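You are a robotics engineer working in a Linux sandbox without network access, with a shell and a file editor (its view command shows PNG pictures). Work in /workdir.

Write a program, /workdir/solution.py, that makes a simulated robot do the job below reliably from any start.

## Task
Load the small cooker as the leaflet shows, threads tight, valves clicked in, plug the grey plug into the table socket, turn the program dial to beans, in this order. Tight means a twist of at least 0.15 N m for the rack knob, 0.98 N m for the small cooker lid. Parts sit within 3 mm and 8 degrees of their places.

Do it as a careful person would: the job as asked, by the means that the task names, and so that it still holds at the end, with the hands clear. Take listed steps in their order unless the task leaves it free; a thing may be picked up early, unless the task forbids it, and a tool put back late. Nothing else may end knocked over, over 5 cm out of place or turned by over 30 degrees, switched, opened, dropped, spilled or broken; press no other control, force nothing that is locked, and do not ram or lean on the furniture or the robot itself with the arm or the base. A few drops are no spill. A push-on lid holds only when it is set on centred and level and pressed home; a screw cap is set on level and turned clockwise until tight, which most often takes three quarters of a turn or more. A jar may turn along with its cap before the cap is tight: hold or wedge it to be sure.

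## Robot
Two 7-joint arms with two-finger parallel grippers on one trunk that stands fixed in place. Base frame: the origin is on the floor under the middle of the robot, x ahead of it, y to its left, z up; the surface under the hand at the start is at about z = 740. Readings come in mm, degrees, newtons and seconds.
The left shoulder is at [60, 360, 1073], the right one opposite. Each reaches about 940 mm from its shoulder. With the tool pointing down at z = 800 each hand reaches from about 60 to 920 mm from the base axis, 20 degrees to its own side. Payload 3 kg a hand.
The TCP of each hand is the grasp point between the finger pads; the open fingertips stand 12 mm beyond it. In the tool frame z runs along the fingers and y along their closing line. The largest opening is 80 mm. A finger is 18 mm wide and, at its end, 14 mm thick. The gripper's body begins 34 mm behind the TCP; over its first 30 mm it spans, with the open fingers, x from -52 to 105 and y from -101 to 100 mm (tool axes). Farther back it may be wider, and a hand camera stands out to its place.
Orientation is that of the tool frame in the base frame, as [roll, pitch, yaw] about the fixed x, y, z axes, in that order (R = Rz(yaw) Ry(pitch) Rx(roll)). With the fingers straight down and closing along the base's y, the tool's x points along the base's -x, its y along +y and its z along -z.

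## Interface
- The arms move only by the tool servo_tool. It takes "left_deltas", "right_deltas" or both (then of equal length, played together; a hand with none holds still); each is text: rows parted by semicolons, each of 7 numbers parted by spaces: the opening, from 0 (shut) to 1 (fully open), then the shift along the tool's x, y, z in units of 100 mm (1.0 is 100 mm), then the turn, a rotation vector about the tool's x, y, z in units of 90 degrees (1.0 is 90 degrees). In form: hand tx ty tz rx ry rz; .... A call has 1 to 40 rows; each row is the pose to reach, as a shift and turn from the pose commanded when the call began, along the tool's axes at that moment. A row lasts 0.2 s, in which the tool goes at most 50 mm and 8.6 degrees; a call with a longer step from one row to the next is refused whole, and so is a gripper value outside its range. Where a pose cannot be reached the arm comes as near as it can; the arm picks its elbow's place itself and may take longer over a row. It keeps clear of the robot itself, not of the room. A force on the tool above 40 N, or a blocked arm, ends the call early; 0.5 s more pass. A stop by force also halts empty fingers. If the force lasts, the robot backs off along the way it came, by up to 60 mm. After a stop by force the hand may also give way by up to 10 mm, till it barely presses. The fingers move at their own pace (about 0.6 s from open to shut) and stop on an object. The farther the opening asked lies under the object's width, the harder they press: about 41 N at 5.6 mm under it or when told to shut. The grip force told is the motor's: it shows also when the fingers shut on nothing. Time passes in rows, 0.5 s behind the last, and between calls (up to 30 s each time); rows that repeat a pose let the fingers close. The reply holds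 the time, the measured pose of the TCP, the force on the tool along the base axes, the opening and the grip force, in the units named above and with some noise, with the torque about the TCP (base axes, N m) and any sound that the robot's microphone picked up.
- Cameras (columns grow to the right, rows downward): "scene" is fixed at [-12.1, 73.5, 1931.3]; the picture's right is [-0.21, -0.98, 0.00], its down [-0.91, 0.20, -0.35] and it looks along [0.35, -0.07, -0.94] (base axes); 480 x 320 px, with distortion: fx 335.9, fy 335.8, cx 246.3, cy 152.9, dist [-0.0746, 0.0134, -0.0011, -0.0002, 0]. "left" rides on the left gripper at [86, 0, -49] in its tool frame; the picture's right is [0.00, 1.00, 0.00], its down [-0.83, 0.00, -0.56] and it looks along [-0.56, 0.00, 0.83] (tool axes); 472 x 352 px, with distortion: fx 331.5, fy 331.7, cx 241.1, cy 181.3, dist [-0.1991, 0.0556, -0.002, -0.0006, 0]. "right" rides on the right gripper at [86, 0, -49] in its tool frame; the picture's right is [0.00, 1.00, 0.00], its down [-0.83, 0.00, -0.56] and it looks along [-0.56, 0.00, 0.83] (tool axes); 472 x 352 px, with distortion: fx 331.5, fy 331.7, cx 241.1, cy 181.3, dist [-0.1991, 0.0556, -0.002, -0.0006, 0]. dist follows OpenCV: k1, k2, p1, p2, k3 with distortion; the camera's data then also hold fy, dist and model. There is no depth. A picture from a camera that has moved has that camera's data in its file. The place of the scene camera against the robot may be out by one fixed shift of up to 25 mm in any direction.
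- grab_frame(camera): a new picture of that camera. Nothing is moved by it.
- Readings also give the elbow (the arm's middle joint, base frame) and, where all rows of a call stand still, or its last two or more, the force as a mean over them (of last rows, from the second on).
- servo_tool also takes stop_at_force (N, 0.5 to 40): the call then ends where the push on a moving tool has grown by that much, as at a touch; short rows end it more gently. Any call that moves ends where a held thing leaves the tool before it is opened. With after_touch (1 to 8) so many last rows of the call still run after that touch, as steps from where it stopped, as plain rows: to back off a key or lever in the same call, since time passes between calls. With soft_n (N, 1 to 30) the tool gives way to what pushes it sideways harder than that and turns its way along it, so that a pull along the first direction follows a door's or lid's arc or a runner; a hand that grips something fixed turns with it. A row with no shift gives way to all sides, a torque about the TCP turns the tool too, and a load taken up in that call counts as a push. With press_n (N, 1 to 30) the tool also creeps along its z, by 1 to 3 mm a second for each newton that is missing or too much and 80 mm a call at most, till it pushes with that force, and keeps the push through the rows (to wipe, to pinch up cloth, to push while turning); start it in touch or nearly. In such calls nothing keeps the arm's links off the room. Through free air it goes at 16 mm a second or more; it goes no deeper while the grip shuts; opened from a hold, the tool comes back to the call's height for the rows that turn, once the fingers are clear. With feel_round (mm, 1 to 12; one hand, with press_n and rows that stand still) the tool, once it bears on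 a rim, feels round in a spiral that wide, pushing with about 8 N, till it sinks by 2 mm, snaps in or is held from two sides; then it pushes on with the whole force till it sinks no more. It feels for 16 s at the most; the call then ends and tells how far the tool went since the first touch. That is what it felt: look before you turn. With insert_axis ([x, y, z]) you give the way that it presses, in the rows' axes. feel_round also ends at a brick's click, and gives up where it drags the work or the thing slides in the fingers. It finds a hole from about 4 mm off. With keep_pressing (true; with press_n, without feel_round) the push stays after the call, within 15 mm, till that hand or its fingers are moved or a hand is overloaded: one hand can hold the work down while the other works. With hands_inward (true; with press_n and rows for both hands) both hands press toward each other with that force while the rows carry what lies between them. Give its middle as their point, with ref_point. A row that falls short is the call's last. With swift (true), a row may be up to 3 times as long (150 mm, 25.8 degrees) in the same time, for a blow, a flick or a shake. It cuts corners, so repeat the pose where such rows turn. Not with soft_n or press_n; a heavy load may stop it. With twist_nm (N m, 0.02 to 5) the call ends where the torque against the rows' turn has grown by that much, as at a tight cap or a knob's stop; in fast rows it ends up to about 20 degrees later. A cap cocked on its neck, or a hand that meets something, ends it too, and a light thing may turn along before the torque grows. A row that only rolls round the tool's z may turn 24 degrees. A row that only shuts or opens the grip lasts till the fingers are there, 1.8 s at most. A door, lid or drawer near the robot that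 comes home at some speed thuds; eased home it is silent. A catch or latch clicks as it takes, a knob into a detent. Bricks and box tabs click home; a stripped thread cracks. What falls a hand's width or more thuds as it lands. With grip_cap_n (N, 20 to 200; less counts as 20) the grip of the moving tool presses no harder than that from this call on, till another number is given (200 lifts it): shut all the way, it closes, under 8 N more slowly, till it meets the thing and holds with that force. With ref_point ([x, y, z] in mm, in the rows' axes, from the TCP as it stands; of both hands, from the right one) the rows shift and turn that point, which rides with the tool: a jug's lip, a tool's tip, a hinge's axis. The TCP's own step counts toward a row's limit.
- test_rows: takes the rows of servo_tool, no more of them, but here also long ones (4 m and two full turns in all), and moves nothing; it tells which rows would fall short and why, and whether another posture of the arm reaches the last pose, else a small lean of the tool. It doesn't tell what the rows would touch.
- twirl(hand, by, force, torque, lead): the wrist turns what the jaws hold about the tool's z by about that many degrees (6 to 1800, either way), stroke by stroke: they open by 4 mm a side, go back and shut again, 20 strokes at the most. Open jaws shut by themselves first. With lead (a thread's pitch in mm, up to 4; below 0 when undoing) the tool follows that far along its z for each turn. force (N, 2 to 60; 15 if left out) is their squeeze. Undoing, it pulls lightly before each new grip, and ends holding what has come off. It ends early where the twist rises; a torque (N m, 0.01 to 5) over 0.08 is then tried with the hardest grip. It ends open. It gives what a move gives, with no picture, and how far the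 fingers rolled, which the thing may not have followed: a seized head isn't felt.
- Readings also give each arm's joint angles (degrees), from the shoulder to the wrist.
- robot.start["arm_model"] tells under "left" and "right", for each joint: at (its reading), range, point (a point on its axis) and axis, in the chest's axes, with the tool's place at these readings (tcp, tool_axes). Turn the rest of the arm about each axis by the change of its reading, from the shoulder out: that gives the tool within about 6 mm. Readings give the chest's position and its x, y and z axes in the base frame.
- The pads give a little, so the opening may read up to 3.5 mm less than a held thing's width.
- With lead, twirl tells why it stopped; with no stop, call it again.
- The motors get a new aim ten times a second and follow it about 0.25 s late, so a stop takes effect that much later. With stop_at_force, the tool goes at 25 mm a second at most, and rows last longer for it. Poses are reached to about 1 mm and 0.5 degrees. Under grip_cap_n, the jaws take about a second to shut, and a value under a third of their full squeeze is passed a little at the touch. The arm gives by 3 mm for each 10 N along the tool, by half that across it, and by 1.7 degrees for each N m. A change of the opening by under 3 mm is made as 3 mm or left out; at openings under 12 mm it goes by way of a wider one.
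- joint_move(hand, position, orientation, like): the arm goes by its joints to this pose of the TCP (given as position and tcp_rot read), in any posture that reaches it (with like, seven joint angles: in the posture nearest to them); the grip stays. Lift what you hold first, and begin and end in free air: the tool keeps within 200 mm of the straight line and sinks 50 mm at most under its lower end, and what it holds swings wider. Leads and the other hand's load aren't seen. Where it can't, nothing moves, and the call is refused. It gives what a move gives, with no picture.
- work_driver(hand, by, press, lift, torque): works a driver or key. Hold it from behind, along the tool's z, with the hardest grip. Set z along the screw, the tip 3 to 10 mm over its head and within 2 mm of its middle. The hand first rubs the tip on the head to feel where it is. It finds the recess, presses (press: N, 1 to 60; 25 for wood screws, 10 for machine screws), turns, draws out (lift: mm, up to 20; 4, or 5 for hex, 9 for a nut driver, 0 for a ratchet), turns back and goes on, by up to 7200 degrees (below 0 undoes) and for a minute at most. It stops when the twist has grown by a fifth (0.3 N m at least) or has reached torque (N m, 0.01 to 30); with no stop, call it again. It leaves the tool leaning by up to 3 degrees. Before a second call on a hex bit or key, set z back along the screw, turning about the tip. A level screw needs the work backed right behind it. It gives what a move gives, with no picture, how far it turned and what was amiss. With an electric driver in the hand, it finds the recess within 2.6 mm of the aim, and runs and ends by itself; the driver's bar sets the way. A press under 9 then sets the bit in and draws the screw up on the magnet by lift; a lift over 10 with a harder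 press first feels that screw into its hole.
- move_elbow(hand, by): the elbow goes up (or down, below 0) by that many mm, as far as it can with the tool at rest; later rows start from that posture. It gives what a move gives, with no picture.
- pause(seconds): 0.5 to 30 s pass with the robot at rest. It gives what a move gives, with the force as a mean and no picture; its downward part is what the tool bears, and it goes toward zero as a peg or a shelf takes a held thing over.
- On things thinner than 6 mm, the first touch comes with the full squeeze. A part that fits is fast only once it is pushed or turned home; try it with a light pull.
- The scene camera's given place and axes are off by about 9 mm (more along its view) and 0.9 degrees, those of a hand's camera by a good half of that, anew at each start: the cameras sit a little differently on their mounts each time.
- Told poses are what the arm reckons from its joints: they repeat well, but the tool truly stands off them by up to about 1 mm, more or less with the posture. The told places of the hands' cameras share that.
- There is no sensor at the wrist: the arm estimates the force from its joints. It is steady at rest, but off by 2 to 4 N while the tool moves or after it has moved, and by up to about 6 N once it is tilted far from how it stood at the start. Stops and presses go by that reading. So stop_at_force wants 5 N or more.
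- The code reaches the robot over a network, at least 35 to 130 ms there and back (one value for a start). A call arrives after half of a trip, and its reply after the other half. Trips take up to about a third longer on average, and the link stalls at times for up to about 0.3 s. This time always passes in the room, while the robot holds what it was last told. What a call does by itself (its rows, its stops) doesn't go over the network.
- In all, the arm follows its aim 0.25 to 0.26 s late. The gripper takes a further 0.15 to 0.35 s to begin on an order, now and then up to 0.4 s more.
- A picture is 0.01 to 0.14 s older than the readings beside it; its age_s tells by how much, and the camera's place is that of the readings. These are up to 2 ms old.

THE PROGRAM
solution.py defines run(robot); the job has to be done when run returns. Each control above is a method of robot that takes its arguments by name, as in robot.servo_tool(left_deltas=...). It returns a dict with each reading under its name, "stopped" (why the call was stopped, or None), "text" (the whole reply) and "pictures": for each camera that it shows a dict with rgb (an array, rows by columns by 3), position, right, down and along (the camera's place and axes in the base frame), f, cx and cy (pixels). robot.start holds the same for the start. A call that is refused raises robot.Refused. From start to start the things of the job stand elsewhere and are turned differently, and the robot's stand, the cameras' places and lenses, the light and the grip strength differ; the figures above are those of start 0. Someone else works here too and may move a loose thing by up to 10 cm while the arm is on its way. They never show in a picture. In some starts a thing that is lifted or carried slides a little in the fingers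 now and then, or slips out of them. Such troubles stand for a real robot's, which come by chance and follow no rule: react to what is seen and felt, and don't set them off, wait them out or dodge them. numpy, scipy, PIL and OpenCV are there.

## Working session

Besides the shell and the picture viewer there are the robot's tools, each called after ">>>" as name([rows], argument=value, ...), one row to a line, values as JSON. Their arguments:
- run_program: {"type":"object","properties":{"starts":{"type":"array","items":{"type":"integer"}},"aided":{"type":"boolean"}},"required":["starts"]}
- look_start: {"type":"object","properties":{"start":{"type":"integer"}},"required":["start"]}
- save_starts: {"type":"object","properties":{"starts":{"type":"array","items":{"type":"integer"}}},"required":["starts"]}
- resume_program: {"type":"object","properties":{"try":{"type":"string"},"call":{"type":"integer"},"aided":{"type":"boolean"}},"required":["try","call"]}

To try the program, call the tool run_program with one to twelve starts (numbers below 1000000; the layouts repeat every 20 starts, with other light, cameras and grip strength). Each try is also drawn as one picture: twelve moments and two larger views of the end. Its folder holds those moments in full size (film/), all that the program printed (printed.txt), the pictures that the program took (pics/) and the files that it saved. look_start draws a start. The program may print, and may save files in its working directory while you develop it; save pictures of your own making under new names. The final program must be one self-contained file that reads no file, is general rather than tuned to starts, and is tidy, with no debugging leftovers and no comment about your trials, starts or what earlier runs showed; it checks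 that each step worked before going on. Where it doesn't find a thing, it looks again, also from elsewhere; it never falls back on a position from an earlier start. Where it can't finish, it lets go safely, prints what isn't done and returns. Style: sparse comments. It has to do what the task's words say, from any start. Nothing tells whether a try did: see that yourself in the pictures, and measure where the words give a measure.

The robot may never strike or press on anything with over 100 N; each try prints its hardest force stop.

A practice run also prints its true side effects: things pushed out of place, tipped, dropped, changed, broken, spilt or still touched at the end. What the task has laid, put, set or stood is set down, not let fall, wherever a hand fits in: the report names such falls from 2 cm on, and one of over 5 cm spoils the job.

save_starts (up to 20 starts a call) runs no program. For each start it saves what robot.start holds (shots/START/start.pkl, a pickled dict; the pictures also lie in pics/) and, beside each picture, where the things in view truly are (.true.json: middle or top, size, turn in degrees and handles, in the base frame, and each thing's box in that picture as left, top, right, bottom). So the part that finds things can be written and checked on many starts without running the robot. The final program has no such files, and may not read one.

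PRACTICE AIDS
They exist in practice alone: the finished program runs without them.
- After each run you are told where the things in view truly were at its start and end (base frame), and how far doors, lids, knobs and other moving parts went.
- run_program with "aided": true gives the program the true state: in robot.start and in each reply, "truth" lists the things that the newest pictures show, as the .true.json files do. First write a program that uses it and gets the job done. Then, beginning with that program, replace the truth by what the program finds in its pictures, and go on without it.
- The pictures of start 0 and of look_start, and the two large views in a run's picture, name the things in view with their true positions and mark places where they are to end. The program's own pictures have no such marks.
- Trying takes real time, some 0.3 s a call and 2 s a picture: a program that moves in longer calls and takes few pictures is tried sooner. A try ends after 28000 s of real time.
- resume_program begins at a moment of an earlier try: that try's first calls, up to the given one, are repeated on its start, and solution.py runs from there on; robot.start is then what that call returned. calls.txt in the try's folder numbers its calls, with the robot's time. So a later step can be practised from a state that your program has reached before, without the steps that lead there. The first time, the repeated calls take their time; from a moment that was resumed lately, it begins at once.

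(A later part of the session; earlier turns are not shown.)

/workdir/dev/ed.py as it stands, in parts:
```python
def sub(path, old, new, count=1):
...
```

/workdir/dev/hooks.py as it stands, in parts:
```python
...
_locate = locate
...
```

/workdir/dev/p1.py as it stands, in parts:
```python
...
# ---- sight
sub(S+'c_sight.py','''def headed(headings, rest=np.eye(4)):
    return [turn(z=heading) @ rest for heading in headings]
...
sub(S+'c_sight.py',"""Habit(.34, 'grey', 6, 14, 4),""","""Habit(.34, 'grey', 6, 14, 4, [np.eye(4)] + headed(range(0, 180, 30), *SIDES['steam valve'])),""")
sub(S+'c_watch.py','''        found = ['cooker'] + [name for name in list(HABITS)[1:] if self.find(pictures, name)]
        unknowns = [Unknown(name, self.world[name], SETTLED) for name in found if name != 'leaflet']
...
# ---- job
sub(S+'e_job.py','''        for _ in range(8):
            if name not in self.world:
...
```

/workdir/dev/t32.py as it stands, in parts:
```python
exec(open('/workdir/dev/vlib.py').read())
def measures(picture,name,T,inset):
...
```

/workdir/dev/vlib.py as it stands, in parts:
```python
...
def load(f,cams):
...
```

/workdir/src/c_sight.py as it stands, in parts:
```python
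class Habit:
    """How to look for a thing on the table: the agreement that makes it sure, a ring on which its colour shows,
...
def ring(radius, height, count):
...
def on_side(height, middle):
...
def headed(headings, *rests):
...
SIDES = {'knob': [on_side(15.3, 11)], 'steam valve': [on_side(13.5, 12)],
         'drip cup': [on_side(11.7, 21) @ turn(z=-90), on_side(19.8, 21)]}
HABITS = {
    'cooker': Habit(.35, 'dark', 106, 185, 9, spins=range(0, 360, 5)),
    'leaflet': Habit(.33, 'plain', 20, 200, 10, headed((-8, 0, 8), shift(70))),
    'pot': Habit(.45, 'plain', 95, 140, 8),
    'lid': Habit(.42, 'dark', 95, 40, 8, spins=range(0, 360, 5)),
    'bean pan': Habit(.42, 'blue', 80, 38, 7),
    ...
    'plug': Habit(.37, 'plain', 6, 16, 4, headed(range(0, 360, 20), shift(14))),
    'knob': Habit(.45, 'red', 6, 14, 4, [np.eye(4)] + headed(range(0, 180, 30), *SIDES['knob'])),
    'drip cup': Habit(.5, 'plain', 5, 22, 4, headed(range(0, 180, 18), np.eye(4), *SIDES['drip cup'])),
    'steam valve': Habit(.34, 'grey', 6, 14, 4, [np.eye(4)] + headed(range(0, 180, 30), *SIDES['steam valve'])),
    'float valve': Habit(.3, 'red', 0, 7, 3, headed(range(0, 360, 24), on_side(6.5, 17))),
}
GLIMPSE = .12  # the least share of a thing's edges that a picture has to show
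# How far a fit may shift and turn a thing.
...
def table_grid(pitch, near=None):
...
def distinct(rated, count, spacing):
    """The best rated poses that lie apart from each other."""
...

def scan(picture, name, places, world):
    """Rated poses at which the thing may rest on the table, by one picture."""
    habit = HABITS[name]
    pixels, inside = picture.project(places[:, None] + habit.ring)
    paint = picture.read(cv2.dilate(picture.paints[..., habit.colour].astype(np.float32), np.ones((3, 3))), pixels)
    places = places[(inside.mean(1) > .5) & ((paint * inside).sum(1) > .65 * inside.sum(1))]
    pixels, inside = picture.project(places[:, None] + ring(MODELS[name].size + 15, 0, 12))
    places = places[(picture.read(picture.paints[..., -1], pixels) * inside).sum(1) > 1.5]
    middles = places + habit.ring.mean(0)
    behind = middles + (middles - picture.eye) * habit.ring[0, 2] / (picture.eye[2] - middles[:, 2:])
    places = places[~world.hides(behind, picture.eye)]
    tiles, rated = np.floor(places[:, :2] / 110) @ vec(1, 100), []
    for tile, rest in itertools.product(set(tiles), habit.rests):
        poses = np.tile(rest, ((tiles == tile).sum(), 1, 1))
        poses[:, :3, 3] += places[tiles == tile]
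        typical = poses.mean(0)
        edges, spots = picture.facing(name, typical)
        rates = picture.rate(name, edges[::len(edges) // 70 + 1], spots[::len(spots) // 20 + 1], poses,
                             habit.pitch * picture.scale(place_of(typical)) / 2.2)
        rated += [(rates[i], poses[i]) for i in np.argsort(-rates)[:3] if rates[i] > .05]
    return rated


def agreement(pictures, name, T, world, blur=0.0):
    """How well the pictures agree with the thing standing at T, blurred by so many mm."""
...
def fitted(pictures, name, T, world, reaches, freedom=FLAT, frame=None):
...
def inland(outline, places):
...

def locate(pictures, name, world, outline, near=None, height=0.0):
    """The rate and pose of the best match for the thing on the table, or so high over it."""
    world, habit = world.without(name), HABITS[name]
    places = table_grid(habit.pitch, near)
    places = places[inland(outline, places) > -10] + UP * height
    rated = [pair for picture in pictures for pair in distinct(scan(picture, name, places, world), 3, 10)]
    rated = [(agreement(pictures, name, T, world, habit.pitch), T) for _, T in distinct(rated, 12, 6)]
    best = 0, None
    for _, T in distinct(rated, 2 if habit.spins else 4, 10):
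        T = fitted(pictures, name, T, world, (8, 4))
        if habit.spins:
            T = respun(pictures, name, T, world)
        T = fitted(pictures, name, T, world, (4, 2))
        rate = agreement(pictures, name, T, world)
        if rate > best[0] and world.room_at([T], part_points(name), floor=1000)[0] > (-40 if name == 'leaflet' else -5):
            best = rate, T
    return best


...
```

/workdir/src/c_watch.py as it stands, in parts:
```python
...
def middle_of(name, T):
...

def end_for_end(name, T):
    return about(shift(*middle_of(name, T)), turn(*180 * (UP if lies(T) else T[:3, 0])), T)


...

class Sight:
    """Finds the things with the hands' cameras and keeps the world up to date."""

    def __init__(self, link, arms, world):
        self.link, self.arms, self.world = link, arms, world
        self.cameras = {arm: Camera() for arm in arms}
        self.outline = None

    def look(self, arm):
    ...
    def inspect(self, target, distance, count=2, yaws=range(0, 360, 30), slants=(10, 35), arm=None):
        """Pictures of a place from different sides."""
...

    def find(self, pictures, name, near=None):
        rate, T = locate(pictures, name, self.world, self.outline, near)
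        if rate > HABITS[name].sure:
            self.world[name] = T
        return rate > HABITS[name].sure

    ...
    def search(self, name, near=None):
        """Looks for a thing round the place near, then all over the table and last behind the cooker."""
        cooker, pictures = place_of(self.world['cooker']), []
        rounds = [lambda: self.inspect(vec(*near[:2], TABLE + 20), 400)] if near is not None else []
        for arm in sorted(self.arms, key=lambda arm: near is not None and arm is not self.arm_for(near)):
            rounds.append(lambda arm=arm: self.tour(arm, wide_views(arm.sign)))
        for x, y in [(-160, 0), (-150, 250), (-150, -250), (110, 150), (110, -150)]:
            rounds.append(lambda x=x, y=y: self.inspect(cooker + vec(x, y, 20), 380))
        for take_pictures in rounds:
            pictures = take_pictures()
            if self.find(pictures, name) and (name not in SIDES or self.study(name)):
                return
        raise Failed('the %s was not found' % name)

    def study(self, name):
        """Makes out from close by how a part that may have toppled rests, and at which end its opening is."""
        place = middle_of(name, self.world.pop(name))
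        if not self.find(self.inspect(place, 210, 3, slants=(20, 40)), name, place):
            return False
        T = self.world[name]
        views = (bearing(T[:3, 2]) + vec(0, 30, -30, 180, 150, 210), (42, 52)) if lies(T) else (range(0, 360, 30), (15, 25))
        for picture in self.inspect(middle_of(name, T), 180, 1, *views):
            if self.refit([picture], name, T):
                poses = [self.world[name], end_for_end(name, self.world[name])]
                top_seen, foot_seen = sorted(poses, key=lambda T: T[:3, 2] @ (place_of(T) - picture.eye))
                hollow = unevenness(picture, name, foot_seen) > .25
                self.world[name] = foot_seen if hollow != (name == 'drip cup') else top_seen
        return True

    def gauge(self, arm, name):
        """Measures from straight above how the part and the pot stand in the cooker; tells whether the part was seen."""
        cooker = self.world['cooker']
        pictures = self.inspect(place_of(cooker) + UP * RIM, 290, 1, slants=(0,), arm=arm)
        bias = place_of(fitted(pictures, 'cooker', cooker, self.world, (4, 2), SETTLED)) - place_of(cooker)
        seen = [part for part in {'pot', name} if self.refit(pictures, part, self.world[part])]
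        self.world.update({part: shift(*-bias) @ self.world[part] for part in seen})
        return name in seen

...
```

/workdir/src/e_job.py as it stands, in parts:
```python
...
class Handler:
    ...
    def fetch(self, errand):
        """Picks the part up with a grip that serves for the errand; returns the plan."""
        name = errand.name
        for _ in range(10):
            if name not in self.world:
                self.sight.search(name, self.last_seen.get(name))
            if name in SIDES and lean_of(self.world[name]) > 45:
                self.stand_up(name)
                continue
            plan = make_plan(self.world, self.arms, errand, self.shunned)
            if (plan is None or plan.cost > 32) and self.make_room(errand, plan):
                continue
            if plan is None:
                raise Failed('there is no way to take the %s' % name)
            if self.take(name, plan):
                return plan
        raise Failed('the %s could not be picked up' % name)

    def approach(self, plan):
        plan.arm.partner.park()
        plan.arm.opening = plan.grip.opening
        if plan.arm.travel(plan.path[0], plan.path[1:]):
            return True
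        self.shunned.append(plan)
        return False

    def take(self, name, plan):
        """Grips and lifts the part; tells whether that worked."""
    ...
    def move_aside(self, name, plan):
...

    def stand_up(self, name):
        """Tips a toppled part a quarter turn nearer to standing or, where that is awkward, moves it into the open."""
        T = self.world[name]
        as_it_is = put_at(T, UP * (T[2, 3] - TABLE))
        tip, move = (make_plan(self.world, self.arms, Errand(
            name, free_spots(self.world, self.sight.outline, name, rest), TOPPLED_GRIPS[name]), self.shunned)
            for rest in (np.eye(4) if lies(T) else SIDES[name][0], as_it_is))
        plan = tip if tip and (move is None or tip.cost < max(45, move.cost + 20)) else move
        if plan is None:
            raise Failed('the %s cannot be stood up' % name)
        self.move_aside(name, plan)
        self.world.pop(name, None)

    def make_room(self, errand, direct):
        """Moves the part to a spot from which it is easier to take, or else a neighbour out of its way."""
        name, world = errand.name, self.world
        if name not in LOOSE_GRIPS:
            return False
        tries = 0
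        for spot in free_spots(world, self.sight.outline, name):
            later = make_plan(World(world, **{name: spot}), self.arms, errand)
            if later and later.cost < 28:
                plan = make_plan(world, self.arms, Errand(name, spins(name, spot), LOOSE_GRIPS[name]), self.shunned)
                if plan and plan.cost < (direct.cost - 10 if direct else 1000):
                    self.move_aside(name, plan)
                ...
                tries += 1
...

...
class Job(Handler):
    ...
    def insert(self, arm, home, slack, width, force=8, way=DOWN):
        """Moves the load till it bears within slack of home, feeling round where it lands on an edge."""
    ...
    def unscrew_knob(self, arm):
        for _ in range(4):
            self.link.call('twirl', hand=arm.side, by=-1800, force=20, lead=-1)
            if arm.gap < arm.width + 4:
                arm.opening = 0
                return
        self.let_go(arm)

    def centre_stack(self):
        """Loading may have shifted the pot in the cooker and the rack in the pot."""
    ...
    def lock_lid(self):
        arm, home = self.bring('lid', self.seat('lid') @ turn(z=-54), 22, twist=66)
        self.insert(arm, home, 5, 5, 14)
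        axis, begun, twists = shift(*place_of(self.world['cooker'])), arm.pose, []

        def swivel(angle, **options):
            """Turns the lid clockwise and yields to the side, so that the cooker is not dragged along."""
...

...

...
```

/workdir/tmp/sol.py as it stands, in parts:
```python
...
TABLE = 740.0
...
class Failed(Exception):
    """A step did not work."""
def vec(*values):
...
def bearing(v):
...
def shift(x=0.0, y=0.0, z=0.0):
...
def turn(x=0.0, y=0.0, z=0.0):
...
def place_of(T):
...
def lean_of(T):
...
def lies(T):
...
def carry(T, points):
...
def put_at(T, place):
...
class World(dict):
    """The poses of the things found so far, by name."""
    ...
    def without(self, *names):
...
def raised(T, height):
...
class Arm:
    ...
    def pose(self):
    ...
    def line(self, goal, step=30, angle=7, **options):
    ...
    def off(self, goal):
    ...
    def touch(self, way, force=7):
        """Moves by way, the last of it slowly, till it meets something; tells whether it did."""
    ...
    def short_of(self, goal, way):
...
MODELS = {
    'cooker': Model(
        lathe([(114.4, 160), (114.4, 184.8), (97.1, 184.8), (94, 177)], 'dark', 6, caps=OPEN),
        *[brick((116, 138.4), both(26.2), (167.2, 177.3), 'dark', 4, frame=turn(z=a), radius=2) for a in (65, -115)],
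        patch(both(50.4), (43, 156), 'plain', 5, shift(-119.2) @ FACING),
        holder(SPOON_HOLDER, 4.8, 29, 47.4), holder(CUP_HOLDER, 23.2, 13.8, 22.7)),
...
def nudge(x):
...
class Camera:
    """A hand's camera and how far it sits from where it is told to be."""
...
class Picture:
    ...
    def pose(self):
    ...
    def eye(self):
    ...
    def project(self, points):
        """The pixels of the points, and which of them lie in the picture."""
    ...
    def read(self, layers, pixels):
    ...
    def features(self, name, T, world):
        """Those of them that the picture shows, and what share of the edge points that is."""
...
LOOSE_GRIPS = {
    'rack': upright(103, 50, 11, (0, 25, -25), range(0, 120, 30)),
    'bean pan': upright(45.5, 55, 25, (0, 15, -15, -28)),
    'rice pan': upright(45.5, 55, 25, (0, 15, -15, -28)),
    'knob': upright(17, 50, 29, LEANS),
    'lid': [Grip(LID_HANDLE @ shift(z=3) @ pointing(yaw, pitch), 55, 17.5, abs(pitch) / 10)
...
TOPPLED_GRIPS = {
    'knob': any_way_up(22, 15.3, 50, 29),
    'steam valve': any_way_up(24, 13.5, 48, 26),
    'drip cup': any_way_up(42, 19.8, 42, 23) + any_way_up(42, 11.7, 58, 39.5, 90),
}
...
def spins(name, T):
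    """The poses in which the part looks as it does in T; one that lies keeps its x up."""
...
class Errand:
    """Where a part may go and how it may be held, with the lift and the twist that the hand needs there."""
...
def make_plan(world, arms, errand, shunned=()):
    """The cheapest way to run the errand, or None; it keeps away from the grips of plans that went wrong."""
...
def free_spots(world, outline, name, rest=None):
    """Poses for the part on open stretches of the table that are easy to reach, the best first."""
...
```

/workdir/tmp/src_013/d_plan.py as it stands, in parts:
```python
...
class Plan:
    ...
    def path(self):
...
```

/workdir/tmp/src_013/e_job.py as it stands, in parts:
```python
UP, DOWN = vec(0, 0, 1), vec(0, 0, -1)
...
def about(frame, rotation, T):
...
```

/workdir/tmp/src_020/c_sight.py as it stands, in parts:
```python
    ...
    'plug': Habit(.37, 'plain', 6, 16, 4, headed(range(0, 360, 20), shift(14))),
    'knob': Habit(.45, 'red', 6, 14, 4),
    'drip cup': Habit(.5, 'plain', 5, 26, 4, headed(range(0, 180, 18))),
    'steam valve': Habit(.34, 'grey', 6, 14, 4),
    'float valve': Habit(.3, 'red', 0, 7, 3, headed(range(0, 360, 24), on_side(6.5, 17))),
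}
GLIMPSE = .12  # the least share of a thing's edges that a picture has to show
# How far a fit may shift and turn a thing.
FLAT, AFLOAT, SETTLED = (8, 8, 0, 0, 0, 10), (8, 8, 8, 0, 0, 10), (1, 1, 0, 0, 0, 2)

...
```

```bash
cd /workdir; cp -r src tmp/src_021; cat > tmp/ed1.py <<'E'
import sys; sys.path.insert(0,'/workdir/dev')
from ed import sub
# --- toppled rests only when searching
sub('c_sight.py', """    'knob': Habit(.45, 'red', 6, 14, 4, [np.eye(4)] + headed(range(0, 180, 30), *SIDES['knob'])),
    'drip cup': Habit(.5, 'plain', 5, 22, 4, headed(range(0, 180, 18), np.eye(4), *SIDES['drip cup'])),
    'steam valve': Habit(.34, 'grey', 6, 14, 4, [np.eye(4)] + headed(range(0, 180, 30), *SIDES['steam valve'])),
    'float valve': Habit(.3, 'red', 0, 7, 3, headed(range(0, 360, 24), on_side(6.5, 17))),
}
""", """    'knob': Habit(.45, 'red', 6, 14, 4),
    'drip cup': Habit(.5, 'plain', 5, 22, 4, headed(range(0, 180, 18))),
    'steam valve': Habit(.34, 'grey', 6, 14, 4),
    'float valve': Habit(.3, 'red', 0, 7, 3, headed(range(0, 360, 24), on_side(6.5, 17))),
}
# How else a part may rest once it has fallen.
FALLEN = {'float valve': [np.eye(4)], **{name: headed(range(0, 180, 18), *sides) for name, sides in SIDES.items()}}
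""")
sub('c_sight.py', "def scan(picture, name, places, world):", "def scan(picture, name, places, rests, world):")
sub('c_sight.py', "itertools.product(set(tiles), habit.rests)", "itertools.product(set(tiles), rests)")
sub('c_sight.py', '''def locate(pictures, name, world, outline, near=None, height=0.0):
    """The rate and pose of the best match for the thing on the table, or so high over it."""
    world, habit = world.without(name), HABITS[name]
    places = table_grid(habit.pitch, near)
    places = places[inland(outline, places) > -10] + UP * height
    rated = [pair for picture in pictures for pair in distinct(scan(picture, name, places, world), 3, 10)]
    rated = [(agreement(pictures, name, T, world, habit.pitch), T) for _, T in distinct(rated, 12, 6)]
''', '''def locate(pictures, name, world, outline, near=None, height=0.0, fallen=()):
    """The rate and pose of the best match for the thing on the table, or so high over it."""
    world, habit = world.without(name), HABITS[name]
    places = table_grid(habit.pitch, near)
    places = places[inland(outline, places) > (8 if fallen else -10)] + UP * height
    rated = [pair for picture in pictures
             for pair in distinct(scan(picture, name, places, [*habit.rests, *fallen], world), 6 if fallen else 3, 10)
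             if not fallen or picture.features(name, pair[1], world)[2] > .55]
    rated = [(agreement(pictures, name, T, world, habit.pitch), T) for _, T in distinct(rated, 12, 6)]
''')
sub('c_watch.py', '''    def find(self, pictures, name, near=None):
        rate, T = locate(pictures, name, self.world, self.outline, near)
''', '''    def find(self, pictures, name, near=None, fallen=()):
        rate, T = locate(pictures, name, self.world, self.outline, near, 0, fallen)
''')
sub('c_watch.py', """            pictures = take_pictures()
            if self.find(pictures, name) and (name not in SIDES or self.study(name)):
""", """            if self.find(take_pictures(), name, None, FALLEN.get(name, ())) and (name not in SIDES or self.study(name)):
""")
sub('c_watch.py', "cooker, pictures = place_of(self.world['cooker']), []\n        rounds", "cooker = place_of(self.world['cooker'])\n        rounds")
old=open('/workdir/src/c_watch.py').read()
a=old.index('def end_for_end'); b=old.index('class Sight')
sub('c_watch.py', old[a:b], '''def look_alikes(name, T):
    """The poses in which the part has the same outline as in T."""
    if name == 'drip cup' and abs(T[2, 1]) < .5:
        turns = [a * T[:3, 1] for a in (0, 90, 180, 270)]
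    else:
        turns = [0 * UP, 180 * (UP if lies(T) else T[:3, 0])]
    poses = [about(shift(*middle_of(name, T)), turn(*way), T) for way in turns]
    return [shift(z=TABLE - carry(T, MODELS[name].points)[:, 2].min()) @ T for T in poses]


def mouth_of(name, T):
    """The frame on the part's open end, with z pointing out of it."""
    return T @ (shift(z=43) if name == 'drip cup' else turn(x=180))


def unevenness(picture, name, mouth):
    """How far the light over that end departs from an even slope, as it does in an opening."""
    grid = np.vstack([ring(radius, 1, 16) for radius in np.linspace(0, 1, 9)])
    points = carry(mouth, grid * vec(*MODELS[name].points[:, :2].max(0) - 4, 0))
    light = np.log(picture.read(picture.image, picture.project(points)[0]).sum(1) + 1)
    return np.ptp(np.percentile(light - grid @ np.linalg.lstsq(grid, light, rcond=None)[0], (2, 98)))


''')
a=old.index('    def study'); b=old.index('    def gauge')
sub('c_watch.py', old[a:b], '''    def study(self, name):
        """Makes out from close by how a part that may have toppled rests, and where its opening is."""
        place = middle_of(name, self.world.pop(name))
        if not self.find(self.inspect(place, 210, 3, slants=(20, 40)), name, place, FALLEN[name]):
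            return False
        unseen, closed = [], []
        for T in sorted(look_alikes(name, self.world[name]), key=lambda T: mouth_of(name, T)[:3, 2] @ vec(1, 0, -2)):
            outward = mouth_of(name, T)[:3, 2]
            views = (bearing(-outward) + vec(0, 30, -30), (42, 52)) if lies(T) else (range(0, 360, 30), (15, 25))
            pictures = self.inspect(place, 180, 1, *views) if outward[2] > -.5 else []
            if not pictures:
                unseen.append(T)
            elif unevenness(pictures[0], name, mouth_of(name, fitted(pictures, name, T, self.world, (3, 2)))) > .15:
                self.world[name] = T
                return True
            else:
                closed.append(T)
        self.world[name] = (unseen + closed)[0]
        return True

''')
# --- righting as an errand of its own
old=open('/workdir/src/e_job.py').read()
a=old.index('        for _ in range(10):'); b=old.index('    def approach')
sub('e_job.py', old[a:b], '''        for _ in range(12):
            if name not in self.world:
                self.sight.search(name, self.last_seen.get(name))
            task = self.righting(name) if self.toppled(name) else errand
            plan = make_plan(self.world, self.arms, task, self.shunned)
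            if (plan is None or plan.cost > 32) and self.make_room(task, plan):
                continue
            if plan is None:
                raise Failed('there is no way to take the %s' % name)
            if task is not errand:
                self.move_aside(name, plan)
                self.world.pop(name, None)
            elif self.take(name, plan):
                return plan
        raise Failed('the %s could not be picked up' % name)

    def toppled(self, name):
        return name in SIDES and lean_of(self.world[name]) > 45

    def righting(self, name):
        """The errand that tips a toppled part a quarter turn nearer to standing."""
        rest = np.eye(4) if lies(self.world[name]) else SIDES[name][0]
        return Errand(name, free_spots(self.world, self.sight.outline, name, rest), TOPPLED_GRIPS[name])

''')
a=old.index('    def stand_up'); b=old.index('    def make_room')
sub('e_job.py', old[a:b], '')
sub('e_job.py', '''        tries = 0
        for spot in free_spots(world, self.sight.outline, name):
            later = make_plan(World(world, **{name: spot}), self.arms, errand)
            if later and later.cost < 28:
                plan = make_plan(world, self.arms, Errand(name, spins(name, spot), LOOSE_GRIPS[name]), self.shunned)
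''', '''        tries, rest, grips = 0, None, LOOSE_GRIPS[name]
        if self.toppled(name):
            rest, grips = put_at(world[name], UP * (world[name][2, 3] - TABLE)), TOPPLED_GRIPS[name]
        for spot in free_spots(world, self.sight.outline, name, rest):
            later = make_plan(World(world, **{name: spot}), self.arms, errand)
            if later and later.cost < 28:
                plan = make_plan(world, self.arms, Errand(name, spins(name, spot), grips), self.shunned)
''')
# --- lid
sub('e_job.py', '''        self.insert(arm, home, 5, 5, 14)
        axis, begun''', '''        arm.touch(DOWN * 30, 14)
        if not -5.5 < arm.short_of(home, DOWN) < 11:
            arm.touch(UP * 25, 17)
            raise Failed('the lid does not go on')
        axis, begun''')
sub('e_job.py', '''            for _ in range(4):
                swivel(-(turned + 8) / 4)
            raise Failed''', '''            for _ in range(4):
                swivel(-turned / 4)
            for _ in range(6):
                swivel(-4)
                if not arm.touch(UP * 25, 17):
                    break
                arm.line(begun if arm.off(begun) < 4 else put_at(arm.pose, place_of(begun)), 5)
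            raise Failed''')
sub('e_job.py', "arm.line(begun if arm.off(begun) < 4 else put_at(arm.pose, place_of(begun)), 5)", "arm.line(raised(arm.pose, begun[2, 3] - arm.pose[2, 3]), 5)")
E
python tmp/ed1.py; sed -i 's/^def unevenness(picture, name, T):\n//' dev/hooks.py; grep -n "end_for_end" src/*.py dev/hooks.py; cat dev/ed.py
```

```text
def sub(path, old, new, count=1):
    s = open('/workdir/src/' + path).read()
    assert s.count(old) == count, (path, s.count(old), old)
    open('/workdir/src/' + path, 'w').write(s.replace(old, new))
```

```bash
cd /workdir; export OMP_NUM_THREADS=1 OPENBLAS_NUM_THREADS=1; cat > dev/t33.py <<'E'
exec(open('/workdir/dev/vlib.py').read())
import re
for run in map(int,sys.argv[1:]):
    d='/workdir/runs/021_start%d/'%run; outline=pickle.load(open(d+'survey.pkl','rb'))[1]; looks=[]; n=0
    for l in open(d+'log.txt'):
        if l.startswith('SEARCH'): looks=[]; near=True
        if l.startswith('STUDY'): looks=[]
        if l.startswith('   look'): looks.append(l.split()[1])
        m=re.match(r'   LOCATE (knob|steam valve|drip cup|float valve) (\S+) (at \[[^]]*\])?',l)
        if m and looks and 'surv' not in looks[0]:
            name=m.group(1); P=[]
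            for f in looks[-4:]:
                o=pickle.load(open(d+f+'.pkl','rb')); cam=Camera(); cam.error=o['error']; cam.offset=nudge(o['error']); P.append(load(d+f+'.pkl',{o['side']:cam}))
            looks=[]; t=[t for p in P for t in p.truth if name in t['name']]
            if t and t[0]['centre'][0]<330 and run==73 and name!='steam valve': continue
            t0=time.time(); r,T=_locate(P,name,World(o['world']),outline,None,0,FALLEN[name])
            print(run,f,name,'was',m.group(2),m.group(3),'now %.2f'%r,T is not None and (middle_of(name,T).round(),round(lean_of(T))),'true',t and (t[0]['centre'],t[0]['tilt']),'%.0fs'%(time.time()-t0),flush=True)
E
(python dev/t33.py 75 > tmp/o1.txt & python dev/t33.py 76 73 > tmp/o2.txt; wait); cat tmp/o1.txt tmp/o2.txt | sed 's/array//g' | cut -c1-170
```

```text
75 067_knob knob was 0.81 at [257.9 376.4 740. ] now 0.81 (([258., 376., 751.]), 0) true ([258.0, 376.0, 751.0], 0) 0s
75 073_knob knob was 0.76 at [258.7 377.2 740. ] now 0.77 (([259., 377., 751.]), 0) true ([258.0, 376.0, 751.0], 0) 0s
75 210_knob knob was 0.84 at [368.9  90.7 740. ] now 0.84 (([369.,  91., 751.]), 0) true ([369.0, 90.0, 751.0], 0) 0s
75 219_knob knob was 0.83 at [369.2  91.1 740. ] now 0.82 (([369.,  91., 751.]), 0) true ([369.0, 90.0, 751.0], 0) 1s
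75 276_knob knob was 0.79 at [275.7 115.1 740. ] now 0.80 (([276., 115., 751.]), 0) true ([277.0, 114.0, 751.0], 180) 0s
75 288_knob knob was 0.80 at [276.7 116.1 740. ] now 0.80 (([277., 116., 751.]), 0) true ([277.0, 114.0, 751.0], 180) 1s
75 310_knob knob was 0.81 at [277.2 115.  740. ] now 0.81 (([277., 115., 751.]), 0) true ([277.0, 114.0, 751.0], 180) 0s
75 319_knob knob was 0.78 at [276.7 114.6 740. ] now 0.78 (([277., 115., 751.]), 0) true ([277.0, 114.0, 751.0], 180) 1s
75 373_steam steam valve was 0.48 at [ 220.3 -287.5  753.5] now 0.64 (([402.,  98., 754.]), 90) true [] 1s
75 389_steam steam valve was 0.65 at [220.4 386.2 753.5] now 0.55 (([403.,  97., 754.]), 90) true [] 1s
75 406_steam steam valve was 0.59 at [225.9  34.6 753.5] now 0.62 (([403.,  98., 754.]), 90) true [] 1s
75 419_steam steam valve was 0.14 at [216.4  15.7 753.5] now 0.00 False true [] 1s
75 430_steam steam valve was 0.37 at [419.5 103.4 753.5] now 0.54 (([404.,  98., 754.]), 90) true [] 1s
75 443_steam steam valve was 0.59 at [414.1 101.9 753.5] now 0.59 (([403.,  98., 754.]), 90) true [] 1s
75 452_steam steam valve was 0.58 at [413.9 102.  753.5] now 0.59 (([402.,  98., 754.]), 90) true [] 1s
75 461_steam steam valve was 0.64 at [414.2 101.8 753.5] now 0.64 (([403.,  98., 754.]), 90) true [] 1s
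75 489_drip drip cup was 0.34 at [218.4 -77.1 759.8] now 0.00 False true [] 1s
75 501_drip drip cup was 0.51 at [221.5 146.7 759.8] now 0.44 (([764., 285., 760.]), 90) true [] 3s
75 512_drip drip cup was 0.09 at [226.5 102.9 759.8] now 0.00 False true [] 1s
75 526_drip drip cup was 0.67 at [ 220.3 -377.   759.8] now 0.13 (([ 839., -474.,  761.]), 0) true [] 3s
75 535_drip drip cup was 0.17 at [ 219.2 -181.9  759.8] now 0.00 False true [] 1s
75 546_drip drip cup was 0.36 at [218.6 206.  759.8] now 0.00 False true [] 1s
75 555_drip drip cup was 0.26 at [ 221.4 -223.   740. ] now 0.00 False true [] 1s
75 564_drip drip cup was 0.34 at [901.6 513.1 759.8] now 0.34 (([566., 250., 752.]), 90) true [] 1s
75 573_drip drip cup was 0.70 at [695.8 113.1 759.8] now 0.02 (([682.,  41., 760.]), 90) true [] 1s
75 581_drip drip cup was 0.28 at [ 218.7 -132.9  759.8] now 0.00 False true [] 1s
75 593_drip drip cup was 0.47 at [221.1 147.7 759.8] now 0.15 (([673., 190., 752.]), 90) true [] 3s
75 608_drip drip cup was 0.67 at [ 219.7 -376.7  759.8] now 0.12 (([ 839., -473.,  761.]), 0) true [] 3s
75 616_drip drip cup was 0.18 at [ 219.2 -182.6  759.8] now 0.06 (([519., 353., 761.]), 0) true [] 1s
75 624_drip drip cup was 0.34 at [218.9 255.7 759.8] now 0.00 False true [] 1s
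75 633_drip drip cup was 0.25 at [ 220.9 -223.1  740. ] now 0.00 False true [] 1s
75 641_drip drip cup was 0.34 at [577.6 268.3 751.7] now 0.34 (([568., 249., 752.]), 90) true [] 1s
75 651_drip drip cup was 0.67 at [687.2  88.8 759.8] now 0.07 (([715., 143., 760.]), 90) true [] 1s
75 661_drip drip cup was 0.28 at [ 218.6 -132.3  759.8] now 0.00 False true [] 1s
75 673_drip drip cup was 0.45 at [220.6 147.9 759.8] now 0.45 (([764., 285., 760.]), 90) true [] 3s
75 687_drip drip cup was 0.68 at [ 220.4 -376.4  759.8] now 0.11 (([ 838., -475.,  761.]), 0) true [] 3s
75 695_drip drip cup was 0.42 at [242.1 374.2 759.8] now 0.00 False true [] 1s
75 704_drip drip cup was 0.38 at [219.2 204.8 759.8] now 0.00 False true [] 1s
75 713_drip drip cup was 0.26 at [ 221.1 -223.5  740. ] now 0.00 False true [] 1s
75 722_drip drip cup was 0.36 at [576.6 268.8 751.7] now 0.36 (([566., 250., 752.]), 90) true [] 1s
75 730_drip drip cup was 0.69 at [697.  116.6 759.8] now 0.05 (([683.,  68., 760.]), 90) true [] 1s
75 774_float float valve was 0.40 at [518.3 347.8 746.5] now 0.40 (([518., 336., 747.]), 90) true [] 0s
75 811_float float valve was 0.71 at [789.7 379.7 746.5] now 0.71 (([790., 368., 747.]), 90) true [] 0s
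76 068_knob knob was 0.75 at [499.5 431.8 755.3] now 0.75 (([508., 424., 755.]), 90) true ([508.0, 424.0, 754.0], 90) 0s
76 077_knob knob was 0.75 at [500.2 431.8 755.3] now 0.75 (([508., 424., 755.]), 90) true ([508.0, 424.0, 754.0], 90) 1s
76 087_knob knob was 0.79 at [499.9 431.9 755.3] now 0.79 (([508., 424., 755.]), 90) true ([508.0, 424.0, 754.0], 90) 0s
76 097_knob knob was 0.77 at [500.  430.9 755.3] now 0.77 (([509., 424., 755.]), 90) true ([508.0, 424.0, 754.0], 90) 1s
76 117_steam steam valve was 0.53 at [ 272.2 -125.2  753.5] now 0.52 (([513., 145., 754.]), 90) true ([514.0, 145.0, 753.0], 88) 1s
76 132_steam steam valve was 0.10 at [275.4 -67.1 753.5] now 0.00 False true ([514.0, 145.0, 753.0], 88) 1s
76 147_steam steam valve was 0.47 at [270.6   7.9 753.5] now 0.48 (([513., 145., 754.]), 90) true ([514.0, 145.0, 753.0], 88) 1s
76 159_steam steam valve was 0.05 at [272.8  10.6 753.5] now 0.00 False true ([514.0, 145.0, 753.0], 88) 1s
76 173_steam steam valve was 0.57 at [525.  142.9 753.5] now 0.52 (([514., 146., 754.]), 90) true ([514.0, 145.0, 753.0], 88) 1s
76 185_steam steam valve was 0.61 at [501.3 147.9 753.5] now 0.60 (([513., 145., 754.]), 90) true ([514.0, 145.0, 753.0], 88) 1s
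76 218_steam steam valve was 0.59 at [489.8 152.1 740. ] now 0.59 (([490., 152., 752.]), 0) true [] 1s
76 227_steam steam valve was 0.51 at [490.  151.8 740. ] now 0.52 (([490., 152., 752.]), 0) true [] 1s
76 258_drip drip cup was 0.09 at [537.5 177.1 759.8] now 0.13 (([515., 144., 760.]), 90) true ([588.0, 609.0, 760.0], 90) 2s
76 271_drip drip cup was 0.40 at [824.2 245.5 759.8] now 0.40 (([840., 231., 760.]), 90) true ([588.0, 609.0, 760.0], 90) 3s
76 285_drip drip cup was 0.47 at [ 268.9 -328.6  759.8] now 0.03 (([ 896., -530.,  761.]), 0) true ([588.0, 609.0, 760.0], 90) 3s
76 292_drip drip cup was 0.25 at [ 286.1 -121.3  759.8] now 0.18 (([424., 158., 752.]), 90) true ([588.0, 609.0, 760.0], 90) 1s
76 301_drip drip cup was 0.51 at [740.9  29.7 740. ] now 0.19 (([416., 146., 761.]), 0) true ([588.0, 609.0, 760.0], 90) 1s
76 310_drip drip cup was 0.26 at [ 268.5 -264.7  759.8] now 0.00 False true ([588.0, 609.0, 760.0], 90) 1s
76 318_drip drip cup was 0.43 at [895.4 219.  759.8] now 0.43 (([879., 206., 760.]), 90) true ([588.0, 609.0, 760.0], 90) 1s
76 327_drip drip cup was 0.23 at [ 915.5 -666.8  740. ] now 0.01 (([ 771., -208.,  761.]), 0) true ([588.0, 609.0, 760.0], 90) 1s
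76 338_drip drip cup was 0.54 at [904.5 194.4 759.8] now 0.46 (([743., 270., 752.]), 90) true ([588.0, 609.0, 760.0], 90) 1s
76 350_drip drip cup was 0.57 at [794.5 250.9 759.8] now 0.44 (([833., 237., 760.]), 90) true ([588.0, 609.0, 760.0], 90) 3s
76 357_drip drip cup was 0.08 at [697.2 137.3 759.8] now 0.00 False true ([588.0, 609.0, 760.0], 90) 0s
76 375_drip drip cup was 0.46 at [ 268.9 -328.9  759.8] now 0.03 (([ 897., -528.,  761.]), 0) true ([588.0, 609.0, 760.0], 90) 3s
76 381_drip drip cup was 0.25 at [ 282.7 -118.5  759.8] now 0.19 (([427., 152., 761.]), 0) true ([588.0, 609.0, 760.0], 90) 1s
76 390_drip drip cup was 0.50 at [726.6  37.9 759.8] now 0.16 (([416., 148., 761.]), 0) true ([588.0, 609.0, 760.0], 90) 1s
76 398_drip drip cup was 0.25 at [ 268.8 -260.3  759.8] now 0.00 False true ([588.0, 609.0, 760.0], 90) 1s
76 407_drip drip cup was 0.40 at [896.  218.5 759.8] now 0.46 (([868., 205., 760.]), 90) true ([588.0, 609.0, 760.0], 90) 1s
76 415_drip drip cup was 0.26 at [ 915.6 -667.9  740. ] now 0.03 (([ 770., -209.,  761.]), 0) true ([588.0, 609.0, 760.0], 90) 1s
76 423_drip drip cup was 0.53 at [908.  193.1 759.8] now 0.37 (([731., 267., 752.]), 90) true ([588.0, 609.0, 760.0], 90) 1s
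76 436_drip drip cup was 0.55 at [800.  250.  759.8] now 0.44 (([833., 238., 760.]), 90) true ([588.0, 609.0, 760.0], 90) 3s
76 439_drip drip cup was 0.00 None now 0.00 False true ([588.0, 609.0, 760.0], 90) 0s
76 453_drip drip cup was 0.43 at [ 268.4 -328.8  759.8] now 0.02 (([ 896., -524.,  761.]), 0) true ([588.0, 609.0, 760.0], 90) 3s
76 459_drip drip cup was 0.27 at [ 285.9 -120.4  759.8] now 0.20 (([427., 152., 761.]), 0) true ([588.0, 609.0, 760.0], 90) 1s
76 467_drip drip cup was 0.42 at [714.7  66.2 759.8] now 0.18 (([417., 146., 761.]), 0) true ([588.0, 609.0, 760.0], 90) 1s
76 475_drip drip cup was 0.28 at [ 268.6 -263.9  759.8] now 0.00 False true ([588.0, 609.0, 760.0], 90) 1s
76 484_drip drip cup was 0.46 at [829.1 178.7 759.8] now 0.45 (([879., 205., 760.]), 90) true ([588.0, 609.0, 760.0], 90) 1s
76 493_drip drip cup was 0.30 at [ 938. -598.  740.] now 0.01 (([ 770., -208.,  761.]), 0) true ([588.0, 609.0, 760.0], 90) 1s
76 518_float float valve was 0.57 at [296.9 156.9 746.5] now 0.57 (([306., 164., 747.]), 90) true ([308.0, 163.0, 747.0], 91) 0s
76 540_float float valve was 0.17 at [475.3 159.1 746.5] now 0.49 (([492., 153., 752.]), 0) true ([493.0, 152.0, 752.0], 0) 0s
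76 552_float float valve was 0.12 at [496.4 136.  746.5] now 0.48 (([492., 153., 752.]), 0) true ([493.0, 152.0, 752.0], 0) 1s
76 567_float float valve was 0.14 at [489.2 140.9 746.5] now 0.30 (([492., 152., 752.]), 0) true ([493.0, 152.0, 752.0], 0) 0s
76 573_float float valve was 0.16 at [490.2 146.5 746.5] now 0.34 (([493., 152., 752.]), 0) true ([493.0, 152.0, 752.0], 0) 0s
76 582_float float valve was 0.09 at [508.6 155.5 746.5] now 0.48 (([492., 152., 752.]), 0) true ([493.0, 152.0, 752.0], 0) 0s
76 590_float float valve was 0.00 None now 0.00 False true ([493.0, 152.0, 752.0], 0) 0s
76 599_float float valve was 0.00 None now 0.00 False true ([493.0, 152.0, 752.0], 0) 0s
76 611_float float valve was 0.00 None now 0.00 False true [] 0s
73 114_knob knob was 0.77 at [280.6  56.9 740. ] now 0.77 (([281.,  57., 751.]), 0) true [] 0s
73 123_knob knob was 0.78 at [279.7  56.6 740. ] now 0.78 (([280.,  57., 751.]), 0) true [] 1s
73 481_steam steam valve was 0.00 at [483.4 255.8 753.5] now 0.00 False true ([303.0, 34.0, 13.0], 90) 0s
73 494_steam steam valve was 0.41 at [223.  -38.5 753.5] now 0.09 (([603., 232., 754.]), 90) true ([303.0, 34.0, 13.0], 90) 1s
73 507_steam steam valve was 0.23 at [220.7  18.2 753.5] now 0.00 False true ([303.0, 34.0, 13.0], 90) 1s
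73 520_steam steam valve was 0.57 at [ 220.9 -399.5  753.5] now 0.20 (([ 607., -436.,  754.]), 90) true ([303.0, 34.0, 13.0], 90) 1s
73 528_steam steam valve was 0.41 at [220.4 108.9 753.5] now 0.02 (([321., -92., 754.]), 90) true ([303.0, 34.0, 13.0], 90) 0s
73 542_steam steam valve was 0.14 at [226.4  25.3 753.5] now 0.00 False true ([303.0, 34.0, 13.0], 90) 0s
73 552_steam steam valve was 0.48 at [224.3  63.3 753.5] now 0.39 (([580., 208., 754.]), 90) true ([303.0, 34.0, 13.0], 90) 1s
73 562_steam steam valve was 0.20 at [222.8 -17.4 753.5] now 0.24 (([ 237., -193.,  754.]), 90) true ([303.0, 34.0, 13.0], 90) 0s
73 571_steam steam valve was 0.52 at [223.5 119.9 753.5] now 0.17 (([ 610., -446.,  752.]), 0) true ([303.0, 34.0, 13.0], 90) 1s
73 583_steam steam valve was 0.12 at [221.3  68.5 753.5] now 0.00 False true ([303.0, 34.0, 13.0], 90) 0s
73 594_steam steam valve was 0.45 at [555.3 236.4 753.5] now 0.46 (([552., 224., 754.]), 90) true ([303.0, 34.0, 13.0], 90) 1s
73 597_steam steam valve was 0.00 None now 0.00 False true ([303.0, 34.0, 13.0], 90) 0s
73 606_steam steam valve was 0.00 None now 0.00 False true ([303.0, 34.0, 13.0], 90) 1s
73 615_steam steam valve was 0.21 at [220.6 204.6 753.5] now 0.12 (([327., -91., 754.]), 90) true ([303.0, 34.0, 13.0], 90) 0s
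73 628_steam steam valve was 0.41 at [222.4 423.4 753.5] now 0.20 (([588., 239., 754.]), 90) true ([303.0, 34.0, 13.0], 90) 1s
73 644_steam steam valve was 0.70 at [ 220.2 -395.7  753.5] now 0.20 (([ 607., -437.,  754.]), 90) true ([303.0, 34.0, 13.0], 90) 1s
73 653_steam steam valve was 0.40 at [219.9 108.4 753.5] now 0.03 (([322., -90., 754.]), 90) true ([303.0, 34.0, 13.0], 90) 1s
73 666_steam steam valve was 0.15 at [230.9  17.4 753.5] now 0.00 False true ([303.0, 34.0, 13.0], 90) 0s
73 676_steam steam valve was 0.47 at [221.7 -16.1 753.5] now 0.34 (([571., 214., 754.]), 90) true ([303.0, 34.0, 13.0], 90) 0s
73 689_steam steam valve was 0.16 at [216.6  37.9 753.5] now 0.00 False true ([303.0, 34.0, 13.0], 90) 1s
73 696_steam steam valve was 0.43 at [ 224.1 -449.8  753.5] now 0.25 (([ 606., -433.,  754.]), 90) true ([303.0, 34.0, 13.0], 90) 1s
73 706_steam steam valve was 0.24 at [692.8 208.3 753.5] now 0.25 (([686., 198., 754.]), 90) true ([303.0, 34.0, 13.0], 90) 1s
73 715_steam steam valve was 0.00 None now 0.00 False true ([303.0, 34.0, 13.0], 90) 0s
73 725_steam steam valve was 0.22 at [226.9 295.8 753.5] now 0.11 (([328., -91., 754.]), 90) true ([303.0, 34.0, 13.0], 90) 0s
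73 738_steam steam valve was 0.41 at [223.3 423.2 753.5] now 0.19 (([605., 233., 754.]), 90) true ([303.0, 34.0, 13.0], 90) 1s
73 755_steam steam valve was 0.57 at [ 222.1 -398.6  753.5] now 0.19 (([ 607., -436.,  754.]), 90) true ([303.0, 34.0, 13.0], 90) 1s
73 763_steam steam valve was 0.39 at [220.  -51.  753.5] now 0.03 (([313., -96., 754.]), 90) true ([303.0, 34.0, 13.0], 90) 1s
73 772_steam steam valve was 0.23 at [220.4   8.4 753.5] now 0.08 (([239.,  90., 754.]), 90) true ([303.0, 34.0, 13.0], 90) 1s
73 781_steam steam valve was 0.51 at [ 222.5 -162.9  753.5] now 0.21 (([672., 196., 754.]), 90) true ([303.0, 34.0, 13.0], 90) 0s
73 793_steam steam valve was 0.28 at [ 233.2 -122.5  753.5] now 0.00 False true ([303.0, 34.0, 13.0], 90) 0s
73 800_steam steam valve was 0.42 at [ 223.7 -410.8  753.5] now 0.00 False true ([303.0, 34.0, 13.0], 90) 1s
73 815_steam steam valve was 0.21 at [673.  204.3 753.5] now 0.22 (([683., 197., 754.]), 90) true ([303.0, 34.0, 13.0], 90) 1s
73 824_steam steam valve was 0.00 None now 0.00 False true ([303.0, 34.0, 13.0], 90) 1s
73 848_drip drip cup was 0.78 at [789.8 385.1 751.7] now 0.78 (([790., 364., 752.]), 90) true ([790.0, 363.0, 752.0], 90) 1s
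73 857_drip drip cup was 0.82 at [789.  384.8 751.7] now 0.82 (([789., 363., 752.]), 90) true ([790.0, 363.0, 752.0], 90) 1s
73 866_drip drip cup was 0.73 at [789.7 384.9 751.7] now 0.73 (([790., 363., 752.]), 90) true ([790.0, 363.0, 752.0], 90) 1s
73 875_drip drip cup was 0.75 at [789.  385.1 751.7] now 0.75 (([789., 364., 752.]), 90) true ([790.0, 363.0, 752.0], 90) 1s
73 1013_drip drip cup was 0.75 at [790.5 410.1 751.7] now 0.75 (([790., 389., 752.]), 90) true ([791.0, 389.0, 752.0], 90) 1s
73 1022_drip drip cup was 0.77 at [789.9 410.5 751.7] now 0.77 (([790., 389., 752.]), 90) true ([791.0, 389.0, 752.0], 90) 1s
73 1264_float float valve was 0.72 at [ 518.  -207.2  746.5] now 0.72 (([ 509., -199.,  747.]), 90) true ([509.0, -200.0, 747.0], 91) 0s
```

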